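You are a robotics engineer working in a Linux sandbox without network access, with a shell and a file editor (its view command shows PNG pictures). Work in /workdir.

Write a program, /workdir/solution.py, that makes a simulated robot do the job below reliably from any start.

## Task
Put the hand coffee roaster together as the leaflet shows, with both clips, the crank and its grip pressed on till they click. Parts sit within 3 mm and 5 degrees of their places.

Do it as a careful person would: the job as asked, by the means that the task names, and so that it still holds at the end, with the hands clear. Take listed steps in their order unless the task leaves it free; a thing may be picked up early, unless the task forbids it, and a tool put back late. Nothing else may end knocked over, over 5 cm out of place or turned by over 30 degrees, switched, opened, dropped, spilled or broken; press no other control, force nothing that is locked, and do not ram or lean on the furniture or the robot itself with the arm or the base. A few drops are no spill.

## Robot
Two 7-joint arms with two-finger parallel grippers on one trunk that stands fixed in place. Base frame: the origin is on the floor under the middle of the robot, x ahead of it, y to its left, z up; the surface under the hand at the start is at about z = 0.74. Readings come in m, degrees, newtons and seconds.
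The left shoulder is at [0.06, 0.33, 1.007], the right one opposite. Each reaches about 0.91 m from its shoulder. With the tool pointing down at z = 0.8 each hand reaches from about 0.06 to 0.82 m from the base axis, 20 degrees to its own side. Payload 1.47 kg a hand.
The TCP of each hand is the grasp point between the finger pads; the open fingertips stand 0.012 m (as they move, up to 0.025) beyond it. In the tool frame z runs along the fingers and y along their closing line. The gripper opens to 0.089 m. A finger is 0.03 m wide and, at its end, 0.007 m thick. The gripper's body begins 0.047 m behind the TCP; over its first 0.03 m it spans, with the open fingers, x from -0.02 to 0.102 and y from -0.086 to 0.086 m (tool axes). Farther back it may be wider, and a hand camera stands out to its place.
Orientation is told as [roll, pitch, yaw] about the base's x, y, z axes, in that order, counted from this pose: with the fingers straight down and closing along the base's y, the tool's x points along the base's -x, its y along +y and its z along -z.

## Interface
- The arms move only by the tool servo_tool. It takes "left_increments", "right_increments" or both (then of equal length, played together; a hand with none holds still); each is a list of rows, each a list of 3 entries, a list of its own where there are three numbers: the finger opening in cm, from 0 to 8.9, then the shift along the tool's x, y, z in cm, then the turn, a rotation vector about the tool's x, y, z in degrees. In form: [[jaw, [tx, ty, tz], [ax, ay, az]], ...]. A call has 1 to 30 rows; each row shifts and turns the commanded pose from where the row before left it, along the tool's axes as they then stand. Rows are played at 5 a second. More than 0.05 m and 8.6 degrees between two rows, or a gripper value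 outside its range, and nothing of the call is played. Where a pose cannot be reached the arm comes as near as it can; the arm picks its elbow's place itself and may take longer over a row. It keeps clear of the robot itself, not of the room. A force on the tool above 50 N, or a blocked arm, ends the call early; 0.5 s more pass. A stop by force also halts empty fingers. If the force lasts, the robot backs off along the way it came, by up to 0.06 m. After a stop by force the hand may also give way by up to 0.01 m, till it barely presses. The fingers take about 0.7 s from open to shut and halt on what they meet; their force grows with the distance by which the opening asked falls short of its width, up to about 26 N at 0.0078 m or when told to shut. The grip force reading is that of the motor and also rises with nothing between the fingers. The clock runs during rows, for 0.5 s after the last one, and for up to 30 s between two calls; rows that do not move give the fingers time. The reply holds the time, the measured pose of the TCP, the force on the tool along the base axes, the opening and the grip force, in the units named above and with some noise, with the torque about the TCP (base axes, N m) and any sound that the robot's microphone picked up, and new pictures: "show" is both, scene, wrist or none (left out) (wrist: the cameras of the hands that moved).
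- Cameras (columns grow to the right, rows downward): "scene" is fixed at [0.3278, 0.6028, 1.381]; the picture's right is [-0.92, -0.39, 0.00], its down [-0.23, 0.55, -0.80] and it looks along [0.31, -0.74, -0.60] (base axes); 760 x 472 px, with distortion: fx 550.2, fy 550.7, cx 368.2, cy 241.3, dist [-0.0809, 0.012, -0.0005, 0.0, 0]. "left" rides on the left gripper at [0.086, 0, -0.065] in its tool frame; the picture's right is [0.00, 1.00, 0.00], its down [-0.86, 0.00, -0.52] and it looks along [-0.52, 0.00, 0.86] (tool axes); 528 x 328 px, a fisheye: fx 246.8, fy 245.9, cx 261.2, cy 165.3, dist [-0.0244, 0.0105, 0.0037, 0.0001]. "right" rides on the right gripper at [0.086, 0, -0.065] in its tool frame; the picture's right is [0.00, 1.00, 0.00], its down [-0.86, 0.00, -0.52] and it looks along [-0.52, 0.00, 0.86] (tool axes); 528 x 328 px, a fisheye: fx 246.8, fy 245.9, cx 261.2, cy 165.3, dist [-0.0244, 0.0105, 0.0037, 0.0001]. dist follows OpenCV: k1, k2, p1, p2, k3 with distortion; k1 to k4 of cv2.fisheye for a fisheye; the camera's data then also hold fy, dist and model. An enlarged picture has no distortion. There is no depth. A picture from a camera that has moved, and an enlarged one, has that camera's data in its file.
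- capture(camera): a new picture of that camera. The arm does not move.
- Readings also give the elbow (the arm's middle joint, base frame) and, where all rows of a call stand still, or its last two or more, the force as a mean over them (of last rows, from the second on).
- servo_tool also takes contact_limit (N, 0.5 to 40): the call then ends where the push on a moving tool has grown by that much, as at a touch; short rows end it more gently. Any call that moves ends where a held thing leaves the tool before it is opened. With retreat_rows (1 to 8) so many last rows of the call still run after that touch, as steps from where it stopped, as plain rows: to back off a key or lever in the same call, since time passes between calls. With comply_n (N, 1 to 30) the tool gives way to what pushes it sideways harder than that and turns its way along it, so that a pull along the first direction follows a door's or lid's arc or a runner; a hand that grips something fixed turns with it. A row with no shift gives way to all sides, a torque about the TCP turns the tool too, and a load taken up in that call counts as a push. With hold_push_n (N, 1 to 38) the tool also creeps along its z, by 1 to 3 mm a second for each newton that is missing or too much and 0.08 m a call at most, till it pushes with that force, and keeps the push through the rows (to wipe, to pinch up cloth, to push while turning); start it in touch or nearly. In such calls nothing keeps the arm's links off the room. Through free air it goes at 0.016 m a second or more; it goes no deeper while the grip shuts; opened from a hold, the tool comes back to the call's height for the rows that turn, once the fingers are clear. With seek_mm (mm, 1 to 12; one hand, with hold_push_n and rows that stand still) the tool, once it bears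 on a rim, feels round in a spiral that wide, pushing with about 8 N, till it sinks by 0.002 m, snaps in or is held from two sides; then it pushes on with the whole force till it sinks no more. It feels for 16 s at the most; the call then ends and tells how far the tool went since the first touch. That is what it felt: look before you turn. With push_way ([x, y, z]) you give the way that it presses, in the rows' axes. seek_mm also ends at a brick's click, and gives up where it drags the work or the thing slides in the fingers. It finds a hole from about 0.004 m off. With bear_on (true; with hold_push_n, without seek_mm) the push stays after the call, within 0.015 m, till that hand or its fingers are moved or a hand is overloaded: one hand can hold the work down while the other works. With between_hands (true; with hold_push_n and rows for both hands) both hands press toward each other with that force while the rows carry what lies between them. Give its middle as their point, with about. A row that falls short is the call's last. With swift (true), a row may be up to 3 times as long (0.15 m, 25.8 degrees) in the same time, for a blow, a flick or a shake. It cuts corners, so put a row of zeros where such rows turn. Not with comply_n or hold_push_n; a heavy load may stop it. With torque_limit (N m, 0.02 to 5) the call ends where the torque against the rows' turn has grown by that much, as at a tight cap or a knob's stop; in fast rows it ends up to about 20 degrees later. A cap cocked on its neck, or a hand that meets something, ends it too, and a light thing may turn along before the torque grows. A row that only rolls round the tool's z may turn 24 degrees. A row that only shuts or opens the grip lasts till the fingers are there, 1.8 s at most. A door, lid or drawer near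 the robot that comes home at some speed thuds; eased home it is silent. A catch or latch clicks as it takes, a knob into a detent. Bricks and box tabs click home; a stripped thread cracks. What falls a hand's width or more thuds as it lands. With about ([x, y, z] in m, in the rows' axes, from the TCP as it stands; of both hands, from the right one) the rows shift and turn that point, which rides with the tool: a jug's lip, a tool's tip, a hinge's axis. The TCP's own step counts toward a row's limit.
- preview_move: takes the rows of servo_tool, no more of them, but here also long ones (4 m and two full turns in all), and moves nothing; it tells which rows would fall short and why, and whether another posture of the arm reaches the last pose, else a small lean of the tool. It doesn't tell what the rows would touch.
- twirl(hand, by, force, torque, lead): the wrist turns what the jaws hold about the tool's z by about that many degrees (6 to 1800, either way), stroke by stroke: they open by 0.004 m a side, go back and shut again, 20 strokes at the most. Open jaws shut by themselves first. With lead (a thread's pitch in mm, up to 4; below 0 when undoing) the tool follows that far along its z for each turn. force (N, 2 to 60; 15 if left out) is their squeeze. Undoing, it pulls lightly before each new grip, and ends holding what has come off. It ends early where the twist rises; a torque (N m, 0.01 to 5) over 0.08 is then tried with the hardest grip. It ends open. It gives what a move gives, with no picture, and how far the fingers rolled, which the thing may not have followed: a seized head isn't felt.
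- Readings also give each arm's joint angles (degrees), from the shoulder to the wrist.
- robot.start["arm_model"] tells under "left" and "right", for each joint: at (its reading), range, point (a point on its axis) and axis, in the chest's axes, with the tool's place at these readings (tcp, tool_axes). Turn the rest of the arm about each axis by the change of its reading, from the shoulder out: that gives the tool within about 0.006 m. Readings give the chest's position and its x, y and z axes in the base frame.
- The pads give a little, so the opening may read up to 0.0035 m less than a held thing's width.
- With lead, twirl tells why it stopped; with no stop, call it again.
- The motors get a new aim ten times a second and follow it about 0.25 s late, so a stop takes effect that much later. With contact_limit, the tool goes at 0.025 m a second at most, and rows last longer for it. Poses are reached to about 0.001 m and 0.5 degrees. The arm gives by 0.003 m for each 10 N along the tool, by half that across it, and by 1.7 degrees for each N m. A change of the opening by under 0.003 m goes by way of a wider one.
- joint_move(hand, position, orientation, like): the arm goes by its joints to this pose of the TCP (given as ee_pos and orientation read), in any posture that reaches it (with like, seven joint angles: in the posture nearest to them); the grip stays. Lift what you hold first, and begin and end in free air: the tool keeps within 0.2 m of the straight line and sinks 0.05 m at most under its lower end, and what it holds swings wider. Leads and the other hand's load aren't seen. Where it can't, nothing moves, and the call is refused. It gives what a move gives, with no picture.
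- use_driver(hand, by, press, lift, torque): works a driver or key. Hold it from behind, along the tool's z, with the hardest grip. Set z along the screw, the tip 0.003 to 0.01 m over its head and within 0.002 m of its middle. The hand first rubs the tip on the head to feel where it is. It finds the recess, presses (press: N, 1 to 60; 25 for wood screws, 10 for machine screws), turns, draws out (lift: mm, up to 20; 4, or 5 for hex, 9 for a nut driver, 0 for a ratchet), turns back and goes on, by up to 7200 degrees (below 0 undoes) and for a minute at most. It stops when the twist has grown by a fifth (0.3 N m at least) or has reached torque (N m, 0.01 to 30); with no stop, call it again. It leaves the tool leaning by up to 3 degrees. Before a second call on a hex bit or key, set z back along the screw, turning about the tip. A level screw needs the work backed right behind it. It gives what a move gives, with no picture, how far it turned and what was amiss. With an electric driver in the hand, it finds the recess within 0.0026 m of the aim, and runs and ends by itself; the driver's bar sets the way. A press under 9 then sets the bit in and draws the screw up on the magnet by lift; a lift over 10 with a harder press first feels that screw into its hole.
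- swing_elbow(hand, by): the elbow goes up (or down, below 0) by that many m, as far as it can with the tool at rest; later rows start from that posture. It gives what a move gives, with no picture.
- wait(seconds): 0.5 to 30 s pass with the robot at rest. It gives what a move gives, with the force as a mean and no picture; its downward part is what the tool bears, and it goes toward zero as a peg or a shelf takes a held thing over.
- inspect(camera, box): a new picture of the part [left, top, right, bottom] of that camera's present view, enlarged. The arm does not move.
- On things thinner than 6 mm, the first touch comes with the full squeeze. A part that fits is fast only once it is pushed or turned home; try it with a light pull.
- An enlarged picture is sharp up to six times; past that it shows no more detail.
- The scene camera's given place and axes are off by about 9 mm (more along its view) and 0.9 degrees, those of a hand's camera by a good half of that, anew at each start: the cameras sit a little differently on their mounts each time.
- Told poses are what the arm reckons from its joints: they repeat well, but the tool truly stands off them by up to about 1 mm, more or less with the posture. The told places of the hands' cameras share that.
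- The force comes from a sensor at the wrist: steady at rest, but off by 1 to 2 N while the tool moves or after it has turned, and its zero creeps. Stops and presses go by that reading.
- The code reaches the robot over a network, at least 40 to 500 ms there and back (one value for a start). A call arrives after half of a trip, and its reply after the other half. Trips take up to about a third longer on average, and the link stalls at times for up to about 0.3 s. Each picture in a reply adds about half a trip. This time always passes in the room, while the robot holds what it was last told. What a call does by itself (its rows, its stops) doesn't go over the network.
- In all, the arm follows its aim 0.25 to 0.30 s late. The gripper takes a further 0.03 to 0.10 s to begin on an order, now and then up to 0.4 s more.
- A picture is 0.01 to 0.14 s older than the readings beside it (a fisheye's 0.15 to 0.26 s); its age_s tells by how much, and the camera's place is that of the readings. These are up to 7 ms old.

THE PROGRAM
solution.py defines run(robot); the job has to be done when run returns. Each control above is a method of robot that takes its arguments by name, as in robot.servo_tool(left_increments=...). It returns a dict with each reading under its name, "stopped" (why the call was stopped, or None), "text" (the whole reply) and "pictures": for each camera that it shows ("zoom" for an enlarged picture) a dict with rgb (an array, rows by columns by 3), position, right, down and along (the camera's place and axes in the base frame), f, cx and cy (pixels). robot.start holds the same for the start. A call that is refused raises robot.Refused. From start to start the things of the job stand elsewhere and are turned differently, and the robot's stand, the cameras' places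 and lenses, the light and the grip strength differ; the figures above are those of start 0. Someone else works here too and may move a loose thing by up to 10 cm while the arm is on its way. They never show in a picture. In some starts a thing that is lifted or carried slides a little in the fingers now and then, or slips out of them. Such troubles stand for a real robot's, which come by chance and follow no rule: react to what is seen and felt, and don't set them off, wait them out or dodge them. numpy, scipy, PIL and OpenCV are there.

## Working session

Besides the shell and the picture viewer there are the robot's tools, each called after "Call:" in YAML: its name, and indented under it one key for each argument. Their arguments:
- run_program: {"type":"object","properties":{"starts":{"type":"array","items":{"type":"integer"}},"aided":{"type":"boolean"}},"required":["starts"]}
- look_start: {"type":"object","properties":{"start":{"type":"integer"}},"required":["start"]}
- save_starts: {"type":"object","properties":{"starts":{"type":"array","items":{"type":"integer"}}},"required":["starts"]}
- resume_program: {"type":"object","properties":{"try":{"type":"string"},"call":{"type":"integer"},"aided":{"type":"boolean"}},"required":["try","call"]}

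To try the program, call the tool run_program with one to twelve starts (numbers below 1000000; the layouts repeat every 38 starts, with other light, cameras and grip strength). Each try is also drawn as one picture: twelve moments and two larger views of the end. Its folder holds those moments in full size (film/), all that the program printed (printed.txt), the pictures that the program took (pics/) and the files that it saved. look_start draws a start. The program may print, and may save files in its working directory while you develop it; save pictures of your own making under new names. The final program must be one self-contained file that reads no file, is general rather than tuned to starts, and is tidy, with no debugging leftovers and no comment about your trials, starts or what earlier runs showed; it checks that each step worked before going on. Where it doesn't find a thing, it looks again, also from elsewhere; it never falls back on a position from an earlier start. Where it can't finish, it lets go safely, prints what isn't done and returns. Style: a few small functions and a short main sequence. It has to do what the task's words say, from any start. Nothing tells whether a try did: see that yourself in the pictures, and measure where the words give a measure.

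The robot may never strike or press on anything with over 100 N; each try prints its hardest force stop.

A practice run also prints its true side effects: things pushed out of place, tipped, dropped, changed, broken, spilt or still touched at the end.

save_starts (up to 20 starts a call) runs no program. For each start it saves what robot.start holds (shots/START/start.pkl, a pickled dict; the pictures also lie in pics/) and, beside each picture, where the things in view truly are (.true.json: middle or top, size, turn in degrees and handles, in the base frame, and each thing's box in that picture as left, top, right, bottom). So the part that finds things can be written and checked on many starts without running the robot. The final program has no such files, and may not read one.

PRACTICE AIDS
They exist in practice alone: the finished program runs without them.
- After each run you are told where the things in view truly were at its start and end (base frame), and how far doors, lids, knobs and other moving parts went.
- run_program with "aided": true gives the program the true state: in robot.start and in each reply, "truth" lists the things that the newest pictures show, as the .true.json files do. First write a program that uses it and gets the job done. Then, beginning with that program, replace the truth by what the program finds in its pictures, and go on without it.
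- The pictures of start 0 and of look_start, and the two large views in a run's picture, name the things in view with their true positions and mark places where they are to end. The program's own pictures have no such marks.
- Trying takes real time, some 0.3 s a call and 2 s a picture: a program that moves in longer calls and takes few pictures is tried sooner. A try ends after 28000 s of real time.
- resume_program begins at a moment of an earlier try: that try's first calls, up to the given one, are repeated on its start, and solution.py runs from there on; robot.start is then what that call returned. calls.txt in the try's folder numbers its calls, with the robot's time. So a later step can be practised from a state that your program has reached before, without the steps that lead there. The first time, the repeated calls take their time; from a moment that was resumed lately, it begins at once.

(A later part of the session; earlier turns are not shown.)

```bash
cd /workdir && wc -l src/*.py && cat build.sh && cat src/a_geom.py src/b_parts.py
```

```text
  245 src/a_geom.py
  115 src/b_parts.py
  177 src/c_view.py
  164 src/d_find.py
  233 src/e_hand.py
   83 src/f_plan.py
  154 src/g_look.py
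  414 src/h_steps.py
  205 src/z_dev.py
 1790 total
#!/bin/bash
# build.sh [final | state.pkl [until]]
cd /workdir
if [ "$1" = final ]; then cat src/[a-h]_*.py > solution.py; else
cat src/[a-h]_*.py src/z_dev.py > solution.py
echo "_RESUME, _UNTIL = '$1', ${2:-None}" >> solution.py; fi
python3 -m py_compile solution.py && python3 -m pyflakes solution.py 2>/dev/null | head
"""Assembles the hand coffee roaster of the leaflet, guided by the two hand cameras.

Lengths are in millimetres and angles in degrees; poses are 4 x 4 matrices in the base frame.
"""
from contextlib import suppress
from dataclasses import dataclass
from functools import lru_cache
from itertools import product
from operator import itemgetter

import cv2
import numpy as np
from numpy.linalg import inv, norm
from scipy.ndimage import maximum_filter1d
from scipy.optimize import least_squares
from scipy.spatial import ConvexHull
from scipy.spatial.distance import cdist
from scipy.spatial.transform import Rotation

TABLE = 740.0


class Trouble(Exception):
    """A step that did not work out."""


# ---------------------------------------------------------------- poses

def frame(origin=(0, 0, 0), axes=np.eye(3)):
    pose = np.eye(4)
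    pose[:3, :3], pose[:3, 3] = axes, origin
    return pose


def shift(x=0.0, y=0.0, z=0.0):
    return frame((x, y, z))


def turn(x=0.0, y=0.0, z=0.0):
    """The pose that turns by this rotation vector."""
    return frame(axes=cv2.Rodrigues(np.radians([x, y, z], dtype=float))[0])


def nudge(six):
    return shift(*six[:3]) @ turn(*six[3:])


def offset(pose):
    """The six numbers that nudge() would need for this pose."""
    return np.r_[pose[:3, 3], Rotation.from_matrix(pose[:3, :3]).as_rotvec(degrees=True)]


def apply(pose, points):
    """The points as moved by a pose, or by each of a stack of poses."""
    origin = pose[:3, 3] if pose.ndim == 2 else pose[..., None, :3, 3]
    return np.asarray(points) @ pose[..., :3, :3].swapaxes(-1, -2) + origin


def heading(pose):
    return np.degrees(np.arctan2(pose[1, 0], pose[0, 0]))


def unit(vectors):
    return vectors / (norm(vectors, axis=-1, keepdims=True) + 1e-9)


def dot(a, b):
    return (a * b).sum(-1)


def angle(a, b):
    return np.degrees(np.arccos(np.clip(dot(a, b), -1, 1)))


def steps_between(a, b, pace):
    """Poses that lead straight from a to b, at most this far and 8 degrees apart."""
    six = offset(inv(a) @ b)
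    count = int(max(norm(six[:3]) / pace, norm(six[3:]) / 8.3)) + 1
    return [a @ nudge(six * k / count) for k in range(1, count + 1)]


DOWN, first = turn(y=180), itemgetter(0)


# ---------------------------------------------------------------- solid models

def hull_planes(hull):
    return hull.equations[np.unique(hull.equations.round(4), axis=0, return_index=True)[1]]


def hull_edges(hull):
    """Rows of: start, end, and the normals of the two faces that meet there."""
    normals = hull.equations[:, :3]
    return np.array([[*hull.points[np.delete(hull.simplices[a], k)], normals[a], normals[b]]
                     for a, around in enumerate(hull.neighbors) for k, b in enumerate(around)
                     if a < b and normals[a] @ normals[b] < 0.9999])


def span_inside(planes, starts, ways, margin):
    """Where the rays enter and leave a convex body that is grown by the margin."""
    room = margin - planes[:, 3] - starts @ planes[:, :3].T
    slope = ways @ planes[:, :3].T + 1e-12
    reach = room / slope
    return np.where(slope < 0, reach, 0).max(1), np.where(slope > 0, reach, np.inf).min(1)


class Solid:
    """The convex hull of some corners, less that of a hollow."""

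    def __init__(self, corners, hollow=None):
        self.corners, self.hollow_corners = np.array(corners, float), hollow
        hulls = [ConvexHull(c) for c in (corners, hollow) if c is not None]
        self.planes, *self.hollows = [hull_planes(h) for h in hulls]
        self.edges = np.concatenate([hull_edges(h) for h in hulls])

    def moved(self, pose):
        hollow = self.hollow_corners
        return Solid(apply(pose, self.corners), None if hollow is None else apply(pose, hollow))

    def hides(self, points, ways):
        enter, leave = span_inside(self.planes, points, ways, -0.15)
        hit = enter < np.minimum(leave, 1)
        for planes in self.hollows:
            opens, shuts = span_inside(planes, points, ways, 0.15)
            hit &= (opens > enter) | (shuts < leave)
        return hit

    def distance(self, points):
        outer, *inner = [(points @ p[:, :3].T + p[:, 3]).max(1) for p in (self.planes, *self.hollows)]
        return np.max([outer, *[-d for d in inner]], axis=0)

    def first_hit(self, starts, way):
        """How far each ray goes before it meets the solid."""
        enter, leave = span_inside(self.planes, starts, way, 0)
        for planes in self.hollows:
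            opens, shuts = span_inside(planes, starts, way, 0.01)
            enter = np.where((opens <= enter) & (enter < shuts), shuts, enter)
        return np.where(enter < leave, enter, np.inf)


def box(xs, ys, zs):
    """A pair gives the two sides; a single number gives a width about zero."""
    return Solid(list(product(*[(-s / 2, s / 2) if np.isscalar(s) else s for s in (xs, ys, zs)])))


def circles(*profile):
    angles = np.linspace(0, 2 * np.pi, 40, endpoint=False)
    return [(d / 2 * np.cos(a), d / 2 * np.sin(a), z) for d, z in profile for a in angles]


def disc(diameter, low, high, bore=None, floor=None):
    hollow = circles((bore, floor or low), (bore, high)) if bore else None
    return Solid(circles((diameter, low), (diameter, high)), hollow)


def lathed(*profile):
    """A convex round body, from (diameter, height) pairs."""
    return Solid(circles(*profile))


def plate(outline, thickness):
    return Solid([(x, y, z) for x, z in outline for y in (-thickness / 2, thickness / 2)])


def mirrored(*solids, x=False, y=False):
    signs = product((1, -1) if x else (1,), (1, -1) if y else (1,))
    return [s.moved(np.diag([a, b, 1.0, 1.0])) for a, b in signs for s in solids]


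class Shape:
    """A union of solids, with points spread along its edges."""

    def __init__(self, *solids):
        self.solids = solids
        self.corners = np.concatenate([s.corners for s in solids])
        self.low, self.high = self.corners.min(0), self.corners.max(0)
        self.middle, self.radius = (self.low + self.high) / 2, norm(self.high - self.low) / 2
        self.spacing, edges = np.sqrt(self.radius) / 5, np.concatenate([s.edges for s in solids])
        lengths = norm(edges[:, 1] - edges[:, 0], axis=1)
        ends = np.cumsum(lengths)
        marks = np.arange(0.2, ends[-1], self.spacing)
        k = np.searchsorted(ends, marks)
        self.tangents = (edges[k, 1] - edges[k, 0]) / lengths[k, None]
        self.points = edges[k, 1] - self.tangents * (ends[k] - marks)[:, None]
        self.normals = edges[k, 2:]
        self.sharp = (edges[k, 2] * edges[k, 3]).sum(1) < 0.85

    def hides(self, points, eye):
        return np.any([s.hides(points, eye - points) for s in self.solids], axis=0)

    def distance(self, points):
        return np.min([s.distance(points) for s in self.solids], axis=0)

    def outline(self, eye):
        """Points and tangents of the edges that an eye at this place sees."""
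        facing = np.einsum('nij,nj->ni', self.normals, eye - self.points) > 0
        k = np.flatnonzero(self.sharp | (facing[:, 0] != facing[:, 1]))
        k = k[~self.hides(self.points[k], eye)]
        return self.points[k], self.tangents[k]

    @lru_cache(4096)
    def sketch(self, *way):
        """A few points and tangents of the outline as it is seen from this way."""
        outline = np.array(self.outline(self.middle + 400 * unit(np.array(way))))
        return outline[:, np.linspace(0, outline.shape[1] - 1, 64).astype(int)]


@dataclass(eq=False)
class Thing:
    """A shape at a pose. origin: where it was last picked up. astray: how far it sits from its place on the base."""
    shape: Shape
    pose: np.ndarray
    holder: 'Thing' = None
    origin: np.ndarray = None
    astray: tuple = (0, 0, 0)

    @property
    def middle(self):
        return apply(self.pose, self.shape.middle)

    @property
    def corners(self):
        return apply(self.pose, self.shape.corners)

    def moved(self, motion):
        return Thing(self.shape, motion @ self.pose, self.holder)

    def hides(self, points, eye):
        near = norm(np.cross(unit(points - eye), self.middle - eye), axis=1) < self.shape.radius
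        if near.any():
            near[near] = self.shape.hides(apply(inv(self.pose), points[near]), apply(inv(self.pose), eye))
        return near


def outlines(things, eye, others=()):
    """Points and tangents of the things' edges that the eye sees past the others."""
    found = []
    for thing in things:
        points, tangents = thing.shape.outline(apply(inv(thing.pose), eye))
        points, tangents = apply(thing.pose, points), tangents @ thing.pose[:3, :3].T
        seen = np.ones(len(points), bool)
        for other in {*things, *others} - {thing}:
            seen[seen] = ~other.hides(points[seen], eye)
        found.append(np.hstack([points, tangents])[seen])
    return np.hsplit(np.concatenate(found), 2)


# ---------------------------------------------------------------- the kit

# Colours: by how much, at least and at most, a part is warmer (red over blue) than the table around it.
ANY, NEUTRAL, WARM = (-9, 9), (0.06, 0.35), (0.25, 9)


class Part(Shape):
    """A kind of part.

    turns: in how many turns about its z it is the same. pinches: where the fingers can take it, as
    (a pose whose y is the closing line, width). load: the (part, pose) pairs that it holds at first.
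    """

    def __init__(self, name, colour, turns, pinches, solids, load=()):
        super().__init__(*solids)
        self.name, self.colour, self.pinches, self.load = name, colour, pinches, load
        self.round = turns > 2
        self.symmetries = np.array([turn(z=360 * k / turns) for k in range(turns)])

    @lru_cache
    def laden(self, *load):
        """This part and the (part, place) pairs that it holds, as one part; places as the six numbers of nudge()."""
        solids = [solid.moved(nudge(place)) for part, place in load for solid in part.solids]
        return Part(self.name, self.colour, 1, [], [*self.solids, *solids]) if load else self


ROUND, ACROSS, OUTWARD = 24, turn(z=90), turn(y=90)
BASE = Part('base', ANY, 1, [(shift(z=18), 82.2)],
            [box(158.6, 93, (0.5, 10)),
             *mirrored(box((52.7, 57.3), 82.2, (10, 27.4)), box((66.5, 70.9), 82.2, (10, 27.4)), x=True),
             *mirrored(box((57.3, 66.5), (36.6, 41.1), (10, 27.4)), x=True, y=True),
             *mirrored(box(105.4, (30.1, 33.4), (10, 21.6)), box(105.4, (37.4, 41.1), (10, 21.6)), y=True)])
PAN = Part('chaff pan', ANY, 2, [(shift(z=19), 58), (shift(50, 0, 19) @ ACROSS, 2.5)],
           [Solid(box(102.2, 57.6, (0, 22)).corners, box(97.2, 52.6, (4, 22)).corners), disc(51.4, 4, 9.8, bore=47.6)])
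CUP = Part('burner cup', WARM, ROUND, [(shift(z=25), 44)], [disc(44, 0, 28, bore=38, floor=3)])
WICK = Part('wick', NEUTRAL, ROUND, [(shift(z=14), 32.8)], [lathed((30.6, 0), (32.8, 2.4), (32.8, 17))])
RING = Part('flame ring', NEUTRAL, ROUND, [(shift(z=12), 43.8)],
            [disc(34.5, 0, 6, bore=25), disc(43.8, 6, 14, bore=25)])
LID = Part('snuffer lid', WARM, ROUND, [(shift(z=18.5), 15.9)],
           [disc(22.6, 0, 6), disc(29.8, 6, 9), disc(11.2, 9, 12), disc(15.9, 12, 20.8)])
STAND = Part('stand', WARM, 2, [(shift(z=109), 8), (shift(z=105) @ ACROSS, 43.6)],
             [plate([(-36, 0), (36, 0), (36, 40.4), (21.8, 88), (-21.8, 88), (-36, 40.4)], 8),
              *mirrored(box((10.4, 21.8), 8, (88, 112)), x=True)])
SHIELD = Part('wind shield', WARM, 2, [(shift(z=49), 3)], [box(104, 3, (0, 51.6))])
BEARING = Part('bearing block', WARM, 2, [(shift(z=12.5), 15), (shift(z=12.5) @ ACROSS, 29.6)],
               [box(20, 14.8, (0, 4.5)),
                *mirrored(plate([(4.9, 4.5), (10, 4.5), (10, 15.1), (6, 15.1), (4.9, 11.1)], 14.8), x=True),
                *mirrored(box((10, 14.6), (4.8, 7.4), (0, 15.1)), x=True, y=True)])
DRUM = Part('drum', ANY, 1, [(turn(x=roll), 56) for roll in (0, -15, 15, -30, 30)],
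            [s.moved(turn(y=90)) for s in (disc(56, -48, 48), disc(16, -53, 53), disc(7.8, -73, 72.5),
                                           disc(13, 72.5, 78.7), lathed((6.8, 78.7), (6.8, 90), (4.2, 92)))])
CLIP = Part('clip', NEUTRAL, 2, [(shift(z=15) @ ACROSS, 44), (shift(z=15), 15.7)],
            [box(43.6, 15.5, (8.9, 17.8)),
             *mirrored(plate([(4.5, 8.9), (7.75, 8.9), (7.75, 1.6), (5.6, 0), (4.5, 1.6)], 43.6).moved(ACROSS), y=True)])
CRANK = Part('crank', NEUTRAL, 1, [(shift(z=11), 20), (shift(z=11) @ ACROSS, 20)],
             [disc(19.8, 0, 13.5, bore=7.6), box((9, 45.2), 13.1, (0, 6.2)),
              lathed((7, 6.2), (7, 24.5), (5, 26.3)).moved(shift(38))])
GRIP = Part('grip', WARM, ROUND, [(shift(z=30), 22)],
            [disc(17, 0, 8.2), lathed((17, 8.2), (22, 12), (22, 32.6), (15, 36.5))])
RACK = Part('rack', WARM, 1, [],
            [box(110, (-69, 72), (0, 6)),
             *[box(110, ys, (6, 20)) for ys in ((-69, -59), (-55, -21), (-17, 14.5), (23.5, 52.5), (61.5, 72))]],
            load=[(part, shift(0, y, 6)) for part, y in ((SHIELD, -57), (SHIELD, -19), (STAND, 19), (STAND, 57))])
CRADLE = Part('cradle', ANY, 1, [], mirrored(box(88, (21, 30), (0, 12)), y=True), load=[(DRUM, shift(z=33))])
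KIT = (BASE, RACK, CRADLE, PAN, CUP, WICK, RING, LID, GRIP, CRANK, BEARING, BEARING, CLIP, CLIP)


# ---------------------------------------------------------------- the gripper

def rounded(half_width, far, corner, ys):
    arc = np.radians(np.linspace(0, 90, 6))
    return Solid([(side * (half_width - corner + corner * np.cos(a)), y, z + way * corner * np.sin(a))
                  for side in (1, -1) for way, z in ((1, far - corner), (-1, corner - 39.4))
                  for a in arc for y in ys])


FINGER = Shape(rounded(14.65, -2.05, 3, (0, 2.08)), rounded(15.2, 0, 4, (2.08, 7.23)))
KNUCKLE = Shape(Solid([(x, y, z) for x in (-12, 12) for y, z in ((7, -14), (15, -40), (42, -58), (2, -58))]))
PALM = Shape(box(46, 110, (-150, -47)))
MOUNT = frame((86, 0, -65), Rotation.from_matrix([[0, -.8563, -.5165], [1, 0, 0], [0, -.5165, .8563]]).as_matrix())


def fingertip(gap):
    """How far the fingertips stand beyond the TCP at this opening."""
    return np.sqrt(55 ** 2 - (gap / 2 - 8.9) ** 2) - 28.6


def limbs(tool, gap):
    """The two fingers, their knuckles and the palm."""
    sides = [tool @ turn(z=side) @ shift(0, gap / 2, fingertip(gap)) for side in (0, 180)]
    return [*[Thing(shape, side) for shape in (FINGER, KNUCKLE) for side in sides], Thing(PALM, tool)]


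def lattice(xs, ys, zs, step):
    """Points on the faces of a box."""
    ticks = [np.linspace(low, high, int((high - low) / step) + 2) for low, high in (xs, ys, zs)]
    points = np.array(list(product(*ticks)))
    return points[((points == points.min(0)) | (points == points.max(0))).any(1)]


@lru_cache
def gripper(width, opening):
    """Points on the hand, in its own frame, that bound it while it shuts from this opening to this width."""
    finger = np.r_[lattice((-15.2, 15.2), (0, 1), (-39, 0), 5), lattice((-15.2, 15.2), (0, 1), (-58, -46), 8)]
    outside = opening / 2 + np.interp(finger[:, 2], (-58, -39, -14, 0), (42, 16, 7.3, 7.3))
    finger[:, 1] = width / 2 + finger[:, 1] * (outside - width / 2)
    finger[:, 2] += fingertip(width)
    links = max(opening / 2 + 44, 60)
    return np.concatenate([finger, finger * (1, -1, 1),
                           lattice((-23, 23), (-links, links), (-77, -45), 12),
                           lattice((58, 107), (-28, 28), (-92, -44), 10),
                           lattice((-40, 60), (-62, 62), (-150, -77), 20),
                           lattice((-50, 50), (-50, 50), (-290, -150), 26)]).astype(np.float32)
```

```bash
cd /workdir && cat src/c_view.py src/d_find.py
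```

```text
# ---------------------------------------------------------------- pictures

def sample(image, pixels):
    grid = pixels.astype(np.float32).reshape(-1, 2)
    rows = np.pad(grid, ((0, -len(grid) % 512), (0, 0))).reshape(-1, 512, 2)
    values = cv2.remap(image, rows, None, cv2.INTER_LINEAR)
    return values.reshape(-1, image.shape[2])[:len(grid)].reshape(*pixels.shape[:-1], -1)


def told_camera(picture):
    axes = np.array([picture['right'], picture['down'], picture['along']]).T
    return frame(1000 * np.array(picture['position']), Rotation.from_matrix(axes).as_matrix())


class View:
    """An enlarged picture of a hand's camera, with that camera's pose."""

    def __init__(self, picture, gap, correction):
        self.picture, self.f, self.centre = picture, picture['f'], np.array([picture['cx'], picture['cy']])
        self.tone, self.blurred = np.log(picture['rgb'].astype(np.float32) + 25), {}
        self.warmth, self.limbs = self.tone[..., 0] - self.tone[..., 2], limbs(told_camera(picture) @ inv(MOUNT), gap)
        self.correct(correction)

    def correct(self, correction):
        self.camera, self.drift = told_camera(self.picture) @ correction, np.eye(4)
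        self.eye = self.camera[:3, 3]

    def anchor(self, motion):
        """Moves the camera so that things which it showed as moved by this motion are in their places."""
        self.camera, self.drift = inv(motion) @ self.camera, inv(motion) @ self.drift
        self.eye = self.camera[:3, 3]

    def pixels(self, points):
        seen = (points - self.eye) @ self.camera[:3, :3]
        return self.f * seen[..., :2] / seen[..., 2:] + self.centre

    def shows(self, pixels, border=4):
        return ((pixels > border) & (pixels < np.array(self.tone.shape[1::-1]) - 1 - border)).all(-1)

    def scale(self, point):
        """Pixels to a millimetre at this point."""
        return self.f / ((point - self.eye) @ self.camera[:3, 2])

    def trace(self, points, tangents):
        """Pixels of edge points and the edges' normals in the picture."""
        pixels = self.pixels(points)
        along = self.pixels(points + 0.1 * tangents) - pixels
        return pixels, unit(along[..., ::-1] * (1, -1))

    def edges(self, things, others=()):
        """Points and tangents of the things' edges, as far as the picture shows them."""
        points, tangents = outlines(things, self.eye, [*others, *self.limbs])
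        shown = self.shows(self.pixels(points))
        return points[shown], tangents[shown]

    def mask(self, things):
        """An image that is one where these things are."""
        mask = np.zeros(self.warmth.shape, np.uint8)
        for corners in (apply(thing.pose, solid.corners) for thing in things for solid in thing.shape.solids):
            if ((corners - self.eye) @ self.camera[:3, 2]).min() > 5:
                cv2.fillConvexPoly(mask, cv2.convexHull(self.pixels(corners).round().astype(np.int32)), 1)
        return mask

    def slopes(self, blur):
        if blur not in self.blurred:
            self.blurred[blur] = slope_products(self.tone, blur)
        return self.blurred[blur]

    def contrast(self, pixels, normals, blur):
        return across(sample(self.slopes(blur), pixels), normals[..., 0], normals[..., 1])


def slope_products(tone, blur):
    smooth = cv2.GaussianBlur(tone, (0, 0), blur)
    slopes = [cv2.Sobel(smooth, -1, *order) * blur / 8 for order in ((1, 0), (0, 1))]
    return np.dstack([cv2.transform(slopes[a] * slopes[b], np.full((1, 3), 1 / 3)) for a, b in ((0, 0), (0, 1), (1, 1))])


def across(products, nx, ny):
    """How strongly the colour changes along this normal, less how strongly it does square to it."""
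    xx, xy, yy = np.moveaxis(products, -1, 0)
    power = np.maximum(xx * (nx * nx) + xy * (2 * nx * ny) + yy * (ny * ny), 0)
    return np.maximum(np.sqrt(power) - np.sqrt(np.maximum(xx + yy - power, 0)), 0)


def saturate(contrast):
    return contrast ** 2 / (contrast ** 2 + 0.02 ** 2)


def nearest_edges(view, pixels, normals, reach):
    """For each point: the step along its normal to the likeliest edge, and that edge's weight."""
    steps = np.linspace(-2.5, 2.5, 2 * int(5 * reach) + 1) * reach
    profile = view.contrast(pixels[:, None] + normals[:, None] * steps[:, None], normals[:, None], 1.0)
    before, here, after = profile[:, :-2], profile[:, 1:-1], profile[:, 2:]
    merit = saturate(here) * (here >= before) * (here > after) * np.exp(-0.5 * (steps[1:-1] / reach) ** 2)
    k = np.arange(len(pixels)), merit.argmax(1)
    fine = 0.5 * (after[k] - before[k]) / np.maximum(2 * here[k] - before[k] - after[k], 1e-6)
    return steps[k[1] + 1] + fine.clip(-0.5, 0.5) * (steps[1] - steps[0]), merit[k]


def fit_edges(shots, motion, freedom, reaches=(4, 3, 2, 2, 1.5, 1.2)):
    """The numbers x for which motion(x, view) lays the outlines onto the edges in the views.

    shots holds (view, points, tangents); freedom tells how far each number is likely to stray
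    from zero. Also gives the support: the share of the outlines that the pictures bear out.
    """
    freedom = np.array(freedom, float)
    x, steps = np.zeros(len(freedom)), np.diag(freedom) * 1e-3
    for reach in reaches:
        matrix, pull, merits = np.eye(len(x)), -x / np.maximum(freedom, 1e-9), []
        for view, points, tangents in shots:
            pose = motion(x, view)
            pixels, normals = view.trace(apply(pose, points), tangents @ pose[:3, :3].T)
            miss, merit = nearest_edges(view, pixels, normals, reach)
            slopes = 1e3 * np.array([dot(view.pixels(apply(motion(x + s, view), points)) - pixels, normals)
                                     for s in steps])
            weighted = slopes * merit / (3 * reach) ** 2
            matrix, pull = matrix + weighted @ slopes.T, pull + weighted @ miss
            merits.append(merit)
        x += np.linalg.solve(matrix, pull) * freedom
    return x, np.concatenate(merits).mean()


def best_trial(shots, pivot, spread, steps):
    """Tries motions about the pivot on a grid, and gives the one that puts most outline on edges."""
    radius = max(norm(points - points.mean(0), axis=1).max() for _, points, _ in shots)
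    steps = [*steps] + [np.degrees(steps[0] / radius)] * 3
    grid = np.array(list(product(*[np.linspace(-s, s, 2 * int(np.ceil(s / d)) + 1) for s, d in zip(spread, steps)])))
    trials = np.tile(np.eye(4), (len(grid), 1, 1))
    trials[:, :3, :3], trials[:, :3, 3] = Rotation.from_rotvec(grid[:, 3:], degrees=True).as_matrix(), grid[:, :3]
    trials, score = pivot @ trials @ inv(pivot), 0
    axes = trials[:, :3, :3].transpose(0, 2, 1)
    for view, points, tangents in shots:
        k = np.linspace(0, len(points) - 1, min(len(points), 200)).astype(int)
        pixels, normals = view.trace(points[k] @ axes + trials[:, None, :3, 3], tangents[k] @ axes)
        blur = max(1.0, round(0.5 * steps[0] * view.scale(points.mean(0))))
        score = score + saturate(view.contrast(pixels, normals, blur) / 2).mean(1)
    return trials[np.argmax(score * (1 + 0.08 / (1 + ((3 * grid / np.maximum(spread, 1e-9)) ** 2).sum(1))))]


def register(views, things, others, spread, freedom, pivot=None):
    """The motion that takes these things to where the views show them, and its support.

    spread bounds the search and freedom the fit after it, as nudges of the pivot.
    """
    pivot = shift(*things[0].middle) if pivot is None else pivot
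    facing = [view for view in views if view.shows(view.pixels(things[0].corners)).any()]
    shots = [shot for shot in ((view, *view.edges(things, others)) for view in facing) if len(shot[1]) > 30]
    if not shots:
        return np.eye(4), 0.0
    rough = best_trial(shots, pivot, spread, [max(spread[:3]) / 8 + 0.2] * 3)
    x, support = fit_edges(shots, lambda x, _: rough @ pivot @ nudge(x) @ inv(pivot), freedom)
    return rough @ pivot @ nudge(x) @ inv(pivot), support


def distance_to(mask):
    return cv2.distanceTransform(1 - mask, cv2.DIST_L2, 3)


def likeness(view, thing, others):
    """How well the view bears out the thing, by its outline, by the lack of other edges and by its colour; and a weight."""
    pixels, normals = view.trace(*view.edges([thing], others))
    if len(pixels) < 30:
        return 0.0, 0
    body, drawn, scale = view.mask([thing]), np.zeros(view.warmth.shape, np.uint8), view.scale(thing.middle)
    outside, inside = distance_to(body) / scale, distance_to(1 - body) / scale
    drawn[tuple(pixels.round().astype(int).T[::-1])] = 1
    clear, stray = view.mask([*others, *view.limbs]) == 0, distance_to(drawn) > max(2.5, scale)
    power = np.minimum(view.slopes(1.0)[..., ::2].sum(-1), 0.004) * (outside < 5) * (inside < 3)
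    explained = power[~stray].sum() / power[~stray | clear].sum()
    own, around = view.warmth[clear & (inside > 1)], view.warmth[clear & (outside > 2) & (outside < 8)]
    (low, high), colour = thing.shape.colour, 1.0
    if min(len(own), len(around)) > 30 and thing.holder is None:
        colour = np.interp(np.median(own) - np.median(around), (low - 0.6 * abs(low), low, high, high + 0.1), (0, 1, 1, 0))
    return nearest_edges(view, pixels, normals, 1.2)[1].mean() * np.sqrt(explained) * colour, len(pixels)


# ---------------------------------------------------------------- finding parts

CORNER, CELL, CELLS, WAYS = np.array([230.0, -470.0]), 1.5, (492, 630), 8
XS, YS = np.meshgrid(*[start + CELL * np.arange(count) for start, count in zip(CORNER, CELLS)])


def cells_at(points):
    return np.clip(((points[..., :2] - CORNER) / CELL + 0.5).astype(int), 0, np.subtract(CELLS, 1))


def value_under(points, chart):
    cells = cells_at(points)
    return chart[cells[..., 1], cells[..., 0]]


def distances(things):
    """A chart of how far it is to the nearest of these things."""
    taken = np.zeros(CELLS[::-1], np.uint8)
    for thing in things:
        cv2.fillConvexPoly(taken, cv2.convexHull(cells_at(thing.corners).astype(np.int32)), 1)
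    return CELL * np.minimum(distance_to(taken), 1e3)


def charted(view, image, border=cv2.BORDER_CONSTANT):
    """An image of this view as it falls on the table."""
    table = view.camera[:3, :3].T @ np.c_[np.eye(3)[:, :2] * CELL, np.r_[CORNER, TABLE] - view.eye]
    lens = np.array([[view.f, 0, view.centre[0]], [0, view.f, view.centre[1]], [0, 0, 1]])
    return cv2.warpPerspective(image, lens @ table, CELLS, flags=cv2.INTER_LINEAR | cv2.WARP_INVERSE_MAP, borderMode=border)


def edge_charts(view, colour, others, blur):
    """For each of several directions: the edges beside this colour (real part) and what is in sight (imaginary part)."""
    tone, shown = charted(view, view.tone, cv2.BORDER_REPLICATE), charted(view, 1 - view.mask([*others, *view.limbs]))
    shown[[0, -1]] = shown[:, [0, -1]] = 0
    warmth = cv2.blur(tone[..., 0] - tone[..., 2], (2, 2))
    warmer = warmth - cv2.medianBlur(np.clip(100 * warmth + 100, 0, 255).astype(np.uint8), 51) / 100 + 1
    gate = shown * (0.3 + 0.7 * cv2.dilate(cv2.inRange(warmer, *colour), np.ones((3, 3))) / np.float32(255))
    products = slope_products(tone, 0.7)
    charts = [cv2.GaussianBlur(saturate(across(products, np.cos(a), np.sin(a)) / 1.5) * gate, (0, 0), blur / CELL)
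              for a in np.pi * np.arange(WAYS, dtype=np.float32) / WAYS]
    return np.array([(chart - 0.7 * cv2.blur(chart, (int(6 * blur),) * 2) + 1j) * shown for chart in charts])


def votes(shape, poses, xs, ys, eye, charts):
    """For each pose, shifted to each place on this grid: the sums of the charts along the four quarters of the outline."""
    middles = apply(poses, shape.middle[None])
    ways = np.einsum('aji,aj->ai', poses[:, :3, :3], unit(eye - middles[:, 0] - (xs.mean(), ys.mean(), 0)))
    points, tangents = np.stack([shape.sketch(*way) for way in np.round(5 * ways).tolist()], axis=1)
    points, tangents = apply(poses, points), tangents @ poses[:, :3, :3].swapaxes(1, 2)
    order = np.arctan2(*(points - middles).T[:2]).T.argsort(1)[..., None]
    points, tangents = [np.take_along_axis(values, order, 1) for values in (points, tangents)]
    normals = np.cross(tangents, points + (xs.mean(), ys.mean(), 0) - eye)
    way = np.round(np.arctan2(normals[..., 1], normals[..., 0]) / np.pi * WAYS).astype(int) % WAYS
    gain = (eye[2] - TABLE) / (eye[2] - points[..., 2:])
    i, j = [np.clip(((points[..., k, None] + grid - eye[k]) * gain + eye[k] - CORNER[k]) / CELL + 0.5, 0, CELLS[k] - 1).astype(int)
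            for k, grid in enumerate((xs, ys))]
    rows = (way[..., None] * CELLS[1] + j) * CELLS[0]
    return charts.take(i[..., None] + rows[..., None, :]).reshape(len(poses), 4, -1, len(xs), len(ys)).mean(2)


def sightings(views, shape, poses, others, allowed):
    """Shifts these poses of the shape all over the allowed cells, and gives those that the views show best."""
    step, found = max(2, shape.radius / 18), []
    charts = [edge_charts(view, shape.colour, others, step / 2) for view in views]
    for x, y in product(np.arange(XS.min(), XS.max(), 18 * step), np.arange(YS.min(), YS.max(), 18 * step)):
        xs, ys = x + step * np.arange(18), y + step * np.arange(18)
        places = np.dstack(np.meshgrid(xs, ys, indexing='ij'))
        seeing = [(view.eye, chart) for view, chart in zip(views, charts) if value_under(places, chart[0]).imag.any()]
        if seeing and value_under(places, allowed).any():
            sums = sum(votes(shape, poses, xs, ys, *seen) for seen in seeing)
            scores = (np.maximum(sums.real, 0) / (sums.imag + 0.3)).prod(1) * value_under(places, allowed)
            k, i, j = np.unravel_index(scores.argmax(), scores.shape)
            found.append((scores.max(), shift(xs[i], ys[j]) @ poses[k]))
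    found = np.array([pose for _, pose in sorted(found, key=lambda entry: -entry[0])]).reshape(-1, 4, 4)
    middles = apply(found, shape.middle[None])[:, 0]
    return list(found[~np.tril(cdist(middles, middles) < 3 * step, -1).any(1)])


def appraise(views, thing, others, reach=3):
    """How well the views bear out the thing within reach of its pose, and the pose that fits them best."""
    twist = 0 if thing.shape.round and abs(thing.pose[2, 2]) > 0.99 else 150 / thing.shape.radius
    thing = thing.moved(register(views, [thing], others, (reach, reach, 0, 0, 0, twist), (2, 2, 0.3, 0, 0, twist / 2))[0])
    fits = [register([view], [thing], others, (2, 2, 0, 0, 0, 0), (1.5, 1.5, 0, 0, 0, twist / 4)) for view in views]
    scores, weights = np.transpose([(0, 1), *[likeness(view, thing.moved(motion), others)
                                              for view, (motion, support) in zip(views, fits) if support]])
    return scores @ weights / (weights.sum() + 0.15 * weights.max()), thing.pose


@lru_cache
def attitudes(part):
    """The turns that lay the part on each face that it can rest on, the most upright first."""
    planes, centre, faces = hull_planes(ConvexHull(part.corners)), part.points.mean(0), []
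    for *normal, level in planes[planes[:, 2].argsort()]:
        foot = centre - np.multiply(normal, normal @ centre + level)
        if (planes @ (*foot, 1)).max() < 0.01 and all(angle(part.symmetries[:, :3, :3] @ normal, face).min() > 10 for face in faces):
            faces.append(np.array(normal))
    return [frame(axes=Rotation.align_vectors((0, 0, -1), face)[0].as_matrix()) for face in faces[:6]]


def turned(shape, attitude):
    """The attitude at all headings, about the shape's middle and lying on the table."""
    centred = shift(*-apply(attitude, shape.middle)[:2], TABLE - apply(attitude, shape.corners)[:, 2].min()) @ attitude
    turns = len(shape.symmetries) if abs(attitude[2, 2]) > 0.99 else 1
    step = np.degrees(1.3 * max(2, shape.radius / 18) / shape.radius)
    return np.array([turn(z=yaw) @ centred for yaw in np.arange(0, 360 / turns if turns < ROUND else 1, step)])


def level(pose):
    """The pose set down flat on the table."""
    return shift(*pose[:2, 3], TABLE) @ turn(z=heading(pose))


def warmths(views, things):
    """A chart of the least warmth of colour that any view shows past these things."""
    charts = [np.where(charted(view, 1 - cv2.dilate(view.mask([*things, *view.limbs]), np.ones((9, 9)))),
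                       cv2.blur(charted(view, view.warmth, cv2.BORDER_REPLICATE), (3, 3)), np.nan) for view in views]
    return np.fmin.reduce(charts)


def leaflet_slopes(warmth):
    """A chart of the heights of the two leaflets, which lean side by side at the back and are warmer than the table."""
    level = np.nanpercentile(warmth, 30)
    slopes = np.tanh(100 * np.nan_to_num(np.gradient(cv2.GaussianBlur(np.clip(warmth, level, level + 0.4), (0, 0), 1.5))))
    rim = [(0, y, 0, 0, 1) for y in range(0, 420, 5)] + [(x, y, 0, 1 - y / 210, 0) for x in range(0, 60, 3) for y in (0, 420)]
    rim = np.array(rim)
    poses = np.array([shift(x, y) @ turn(z=yaw) for x, y, yaw in product(range(740, 921, 3), range(-450, -80, 4), range(-6, 7))])
    points = apply(poses, rim[:, :3])
    best = poses[np.argmax(value_under(points, slopes[0]) @ rim[:, 3] + value_under(points, slopes[1]) @ rim[:, 4])]
    x, y, _ = np.moveaxis(apply(inv(best), np.dstack([XS, YS, 0 * XS])), -1, 0)
    x = np.where(y > 585, XS - best[0, 3] + 10, np.where(abs(y - 210) < 215, x + 2, x - 120))
    return np.maximum(1.8 * x, 0)


def opened(mask, size):
    return cv2.morphologyEx(mask.astype(np.uint8), cv2.MORPH_OPEN, np.ones((size, size)))


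def surroundings(views, things):
    """Charts of the heights of what is not of the kit (leaflets, warm-coloured clutter) and of the open table top."""
    warmth = warmths(views, [])
    patches = cv2.connectedComponentsWithStats(opened(warmth < np.nanpercentile(warmth, 30) + 0.2, 9))[2][1:]
    near, right = CORNER + CELL * patches[patches[:, 4].argmax(), :2] + 15
    slopes, table = leaflet_slopes(warmth), (XS > near) & (YS > right)
    clutter = opened((warmths(views, things) > 0.2) & (distances(things) > 14) & table, 4)
    return (TABLE + np.maximum(np.where(clutter, 50, 1.5), slopes)).astype(np.float32), table & (slopes == 0)


def has_label(views, base):
    """How much brighter than the rest of that side the place of the FRONT label is."""
    xs, zs = np.meshgrid(np.arange(-45, 45.1, 0.5), np.arange(3, 7.1, 0.5))
    points, marks = apply(base, np.dstack([xs, np.full(xs.shape, -46.5), zs])), [0.0]
    for view in views:
        if angle(unit(view.eye - points[0, 90]), -base[:3, 1]) < 78:
            light = sample(view.tone, view.pixels(points))[..., 1].mean(0)
            marks.append(light[abs(xs[0]) < 12].mean() - np.median(light[abs(xs[0]) > 18]))
    return max(marks)


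def has_shaft(views, drum):
    """How well the views show the long end of the drum's shaft where this pose of the drum puts it."""
    end, body = Thing(Shape(*DRUM.solids[3:]), drum), Thing(Shape(*DRUM.solids[:3]), drum)
    return np.mean([register([view], [end], [body], (2, 2, 0, 0, 0, 0), (1, 1, 1, 0, 0, 0))[1] for view in views])
```

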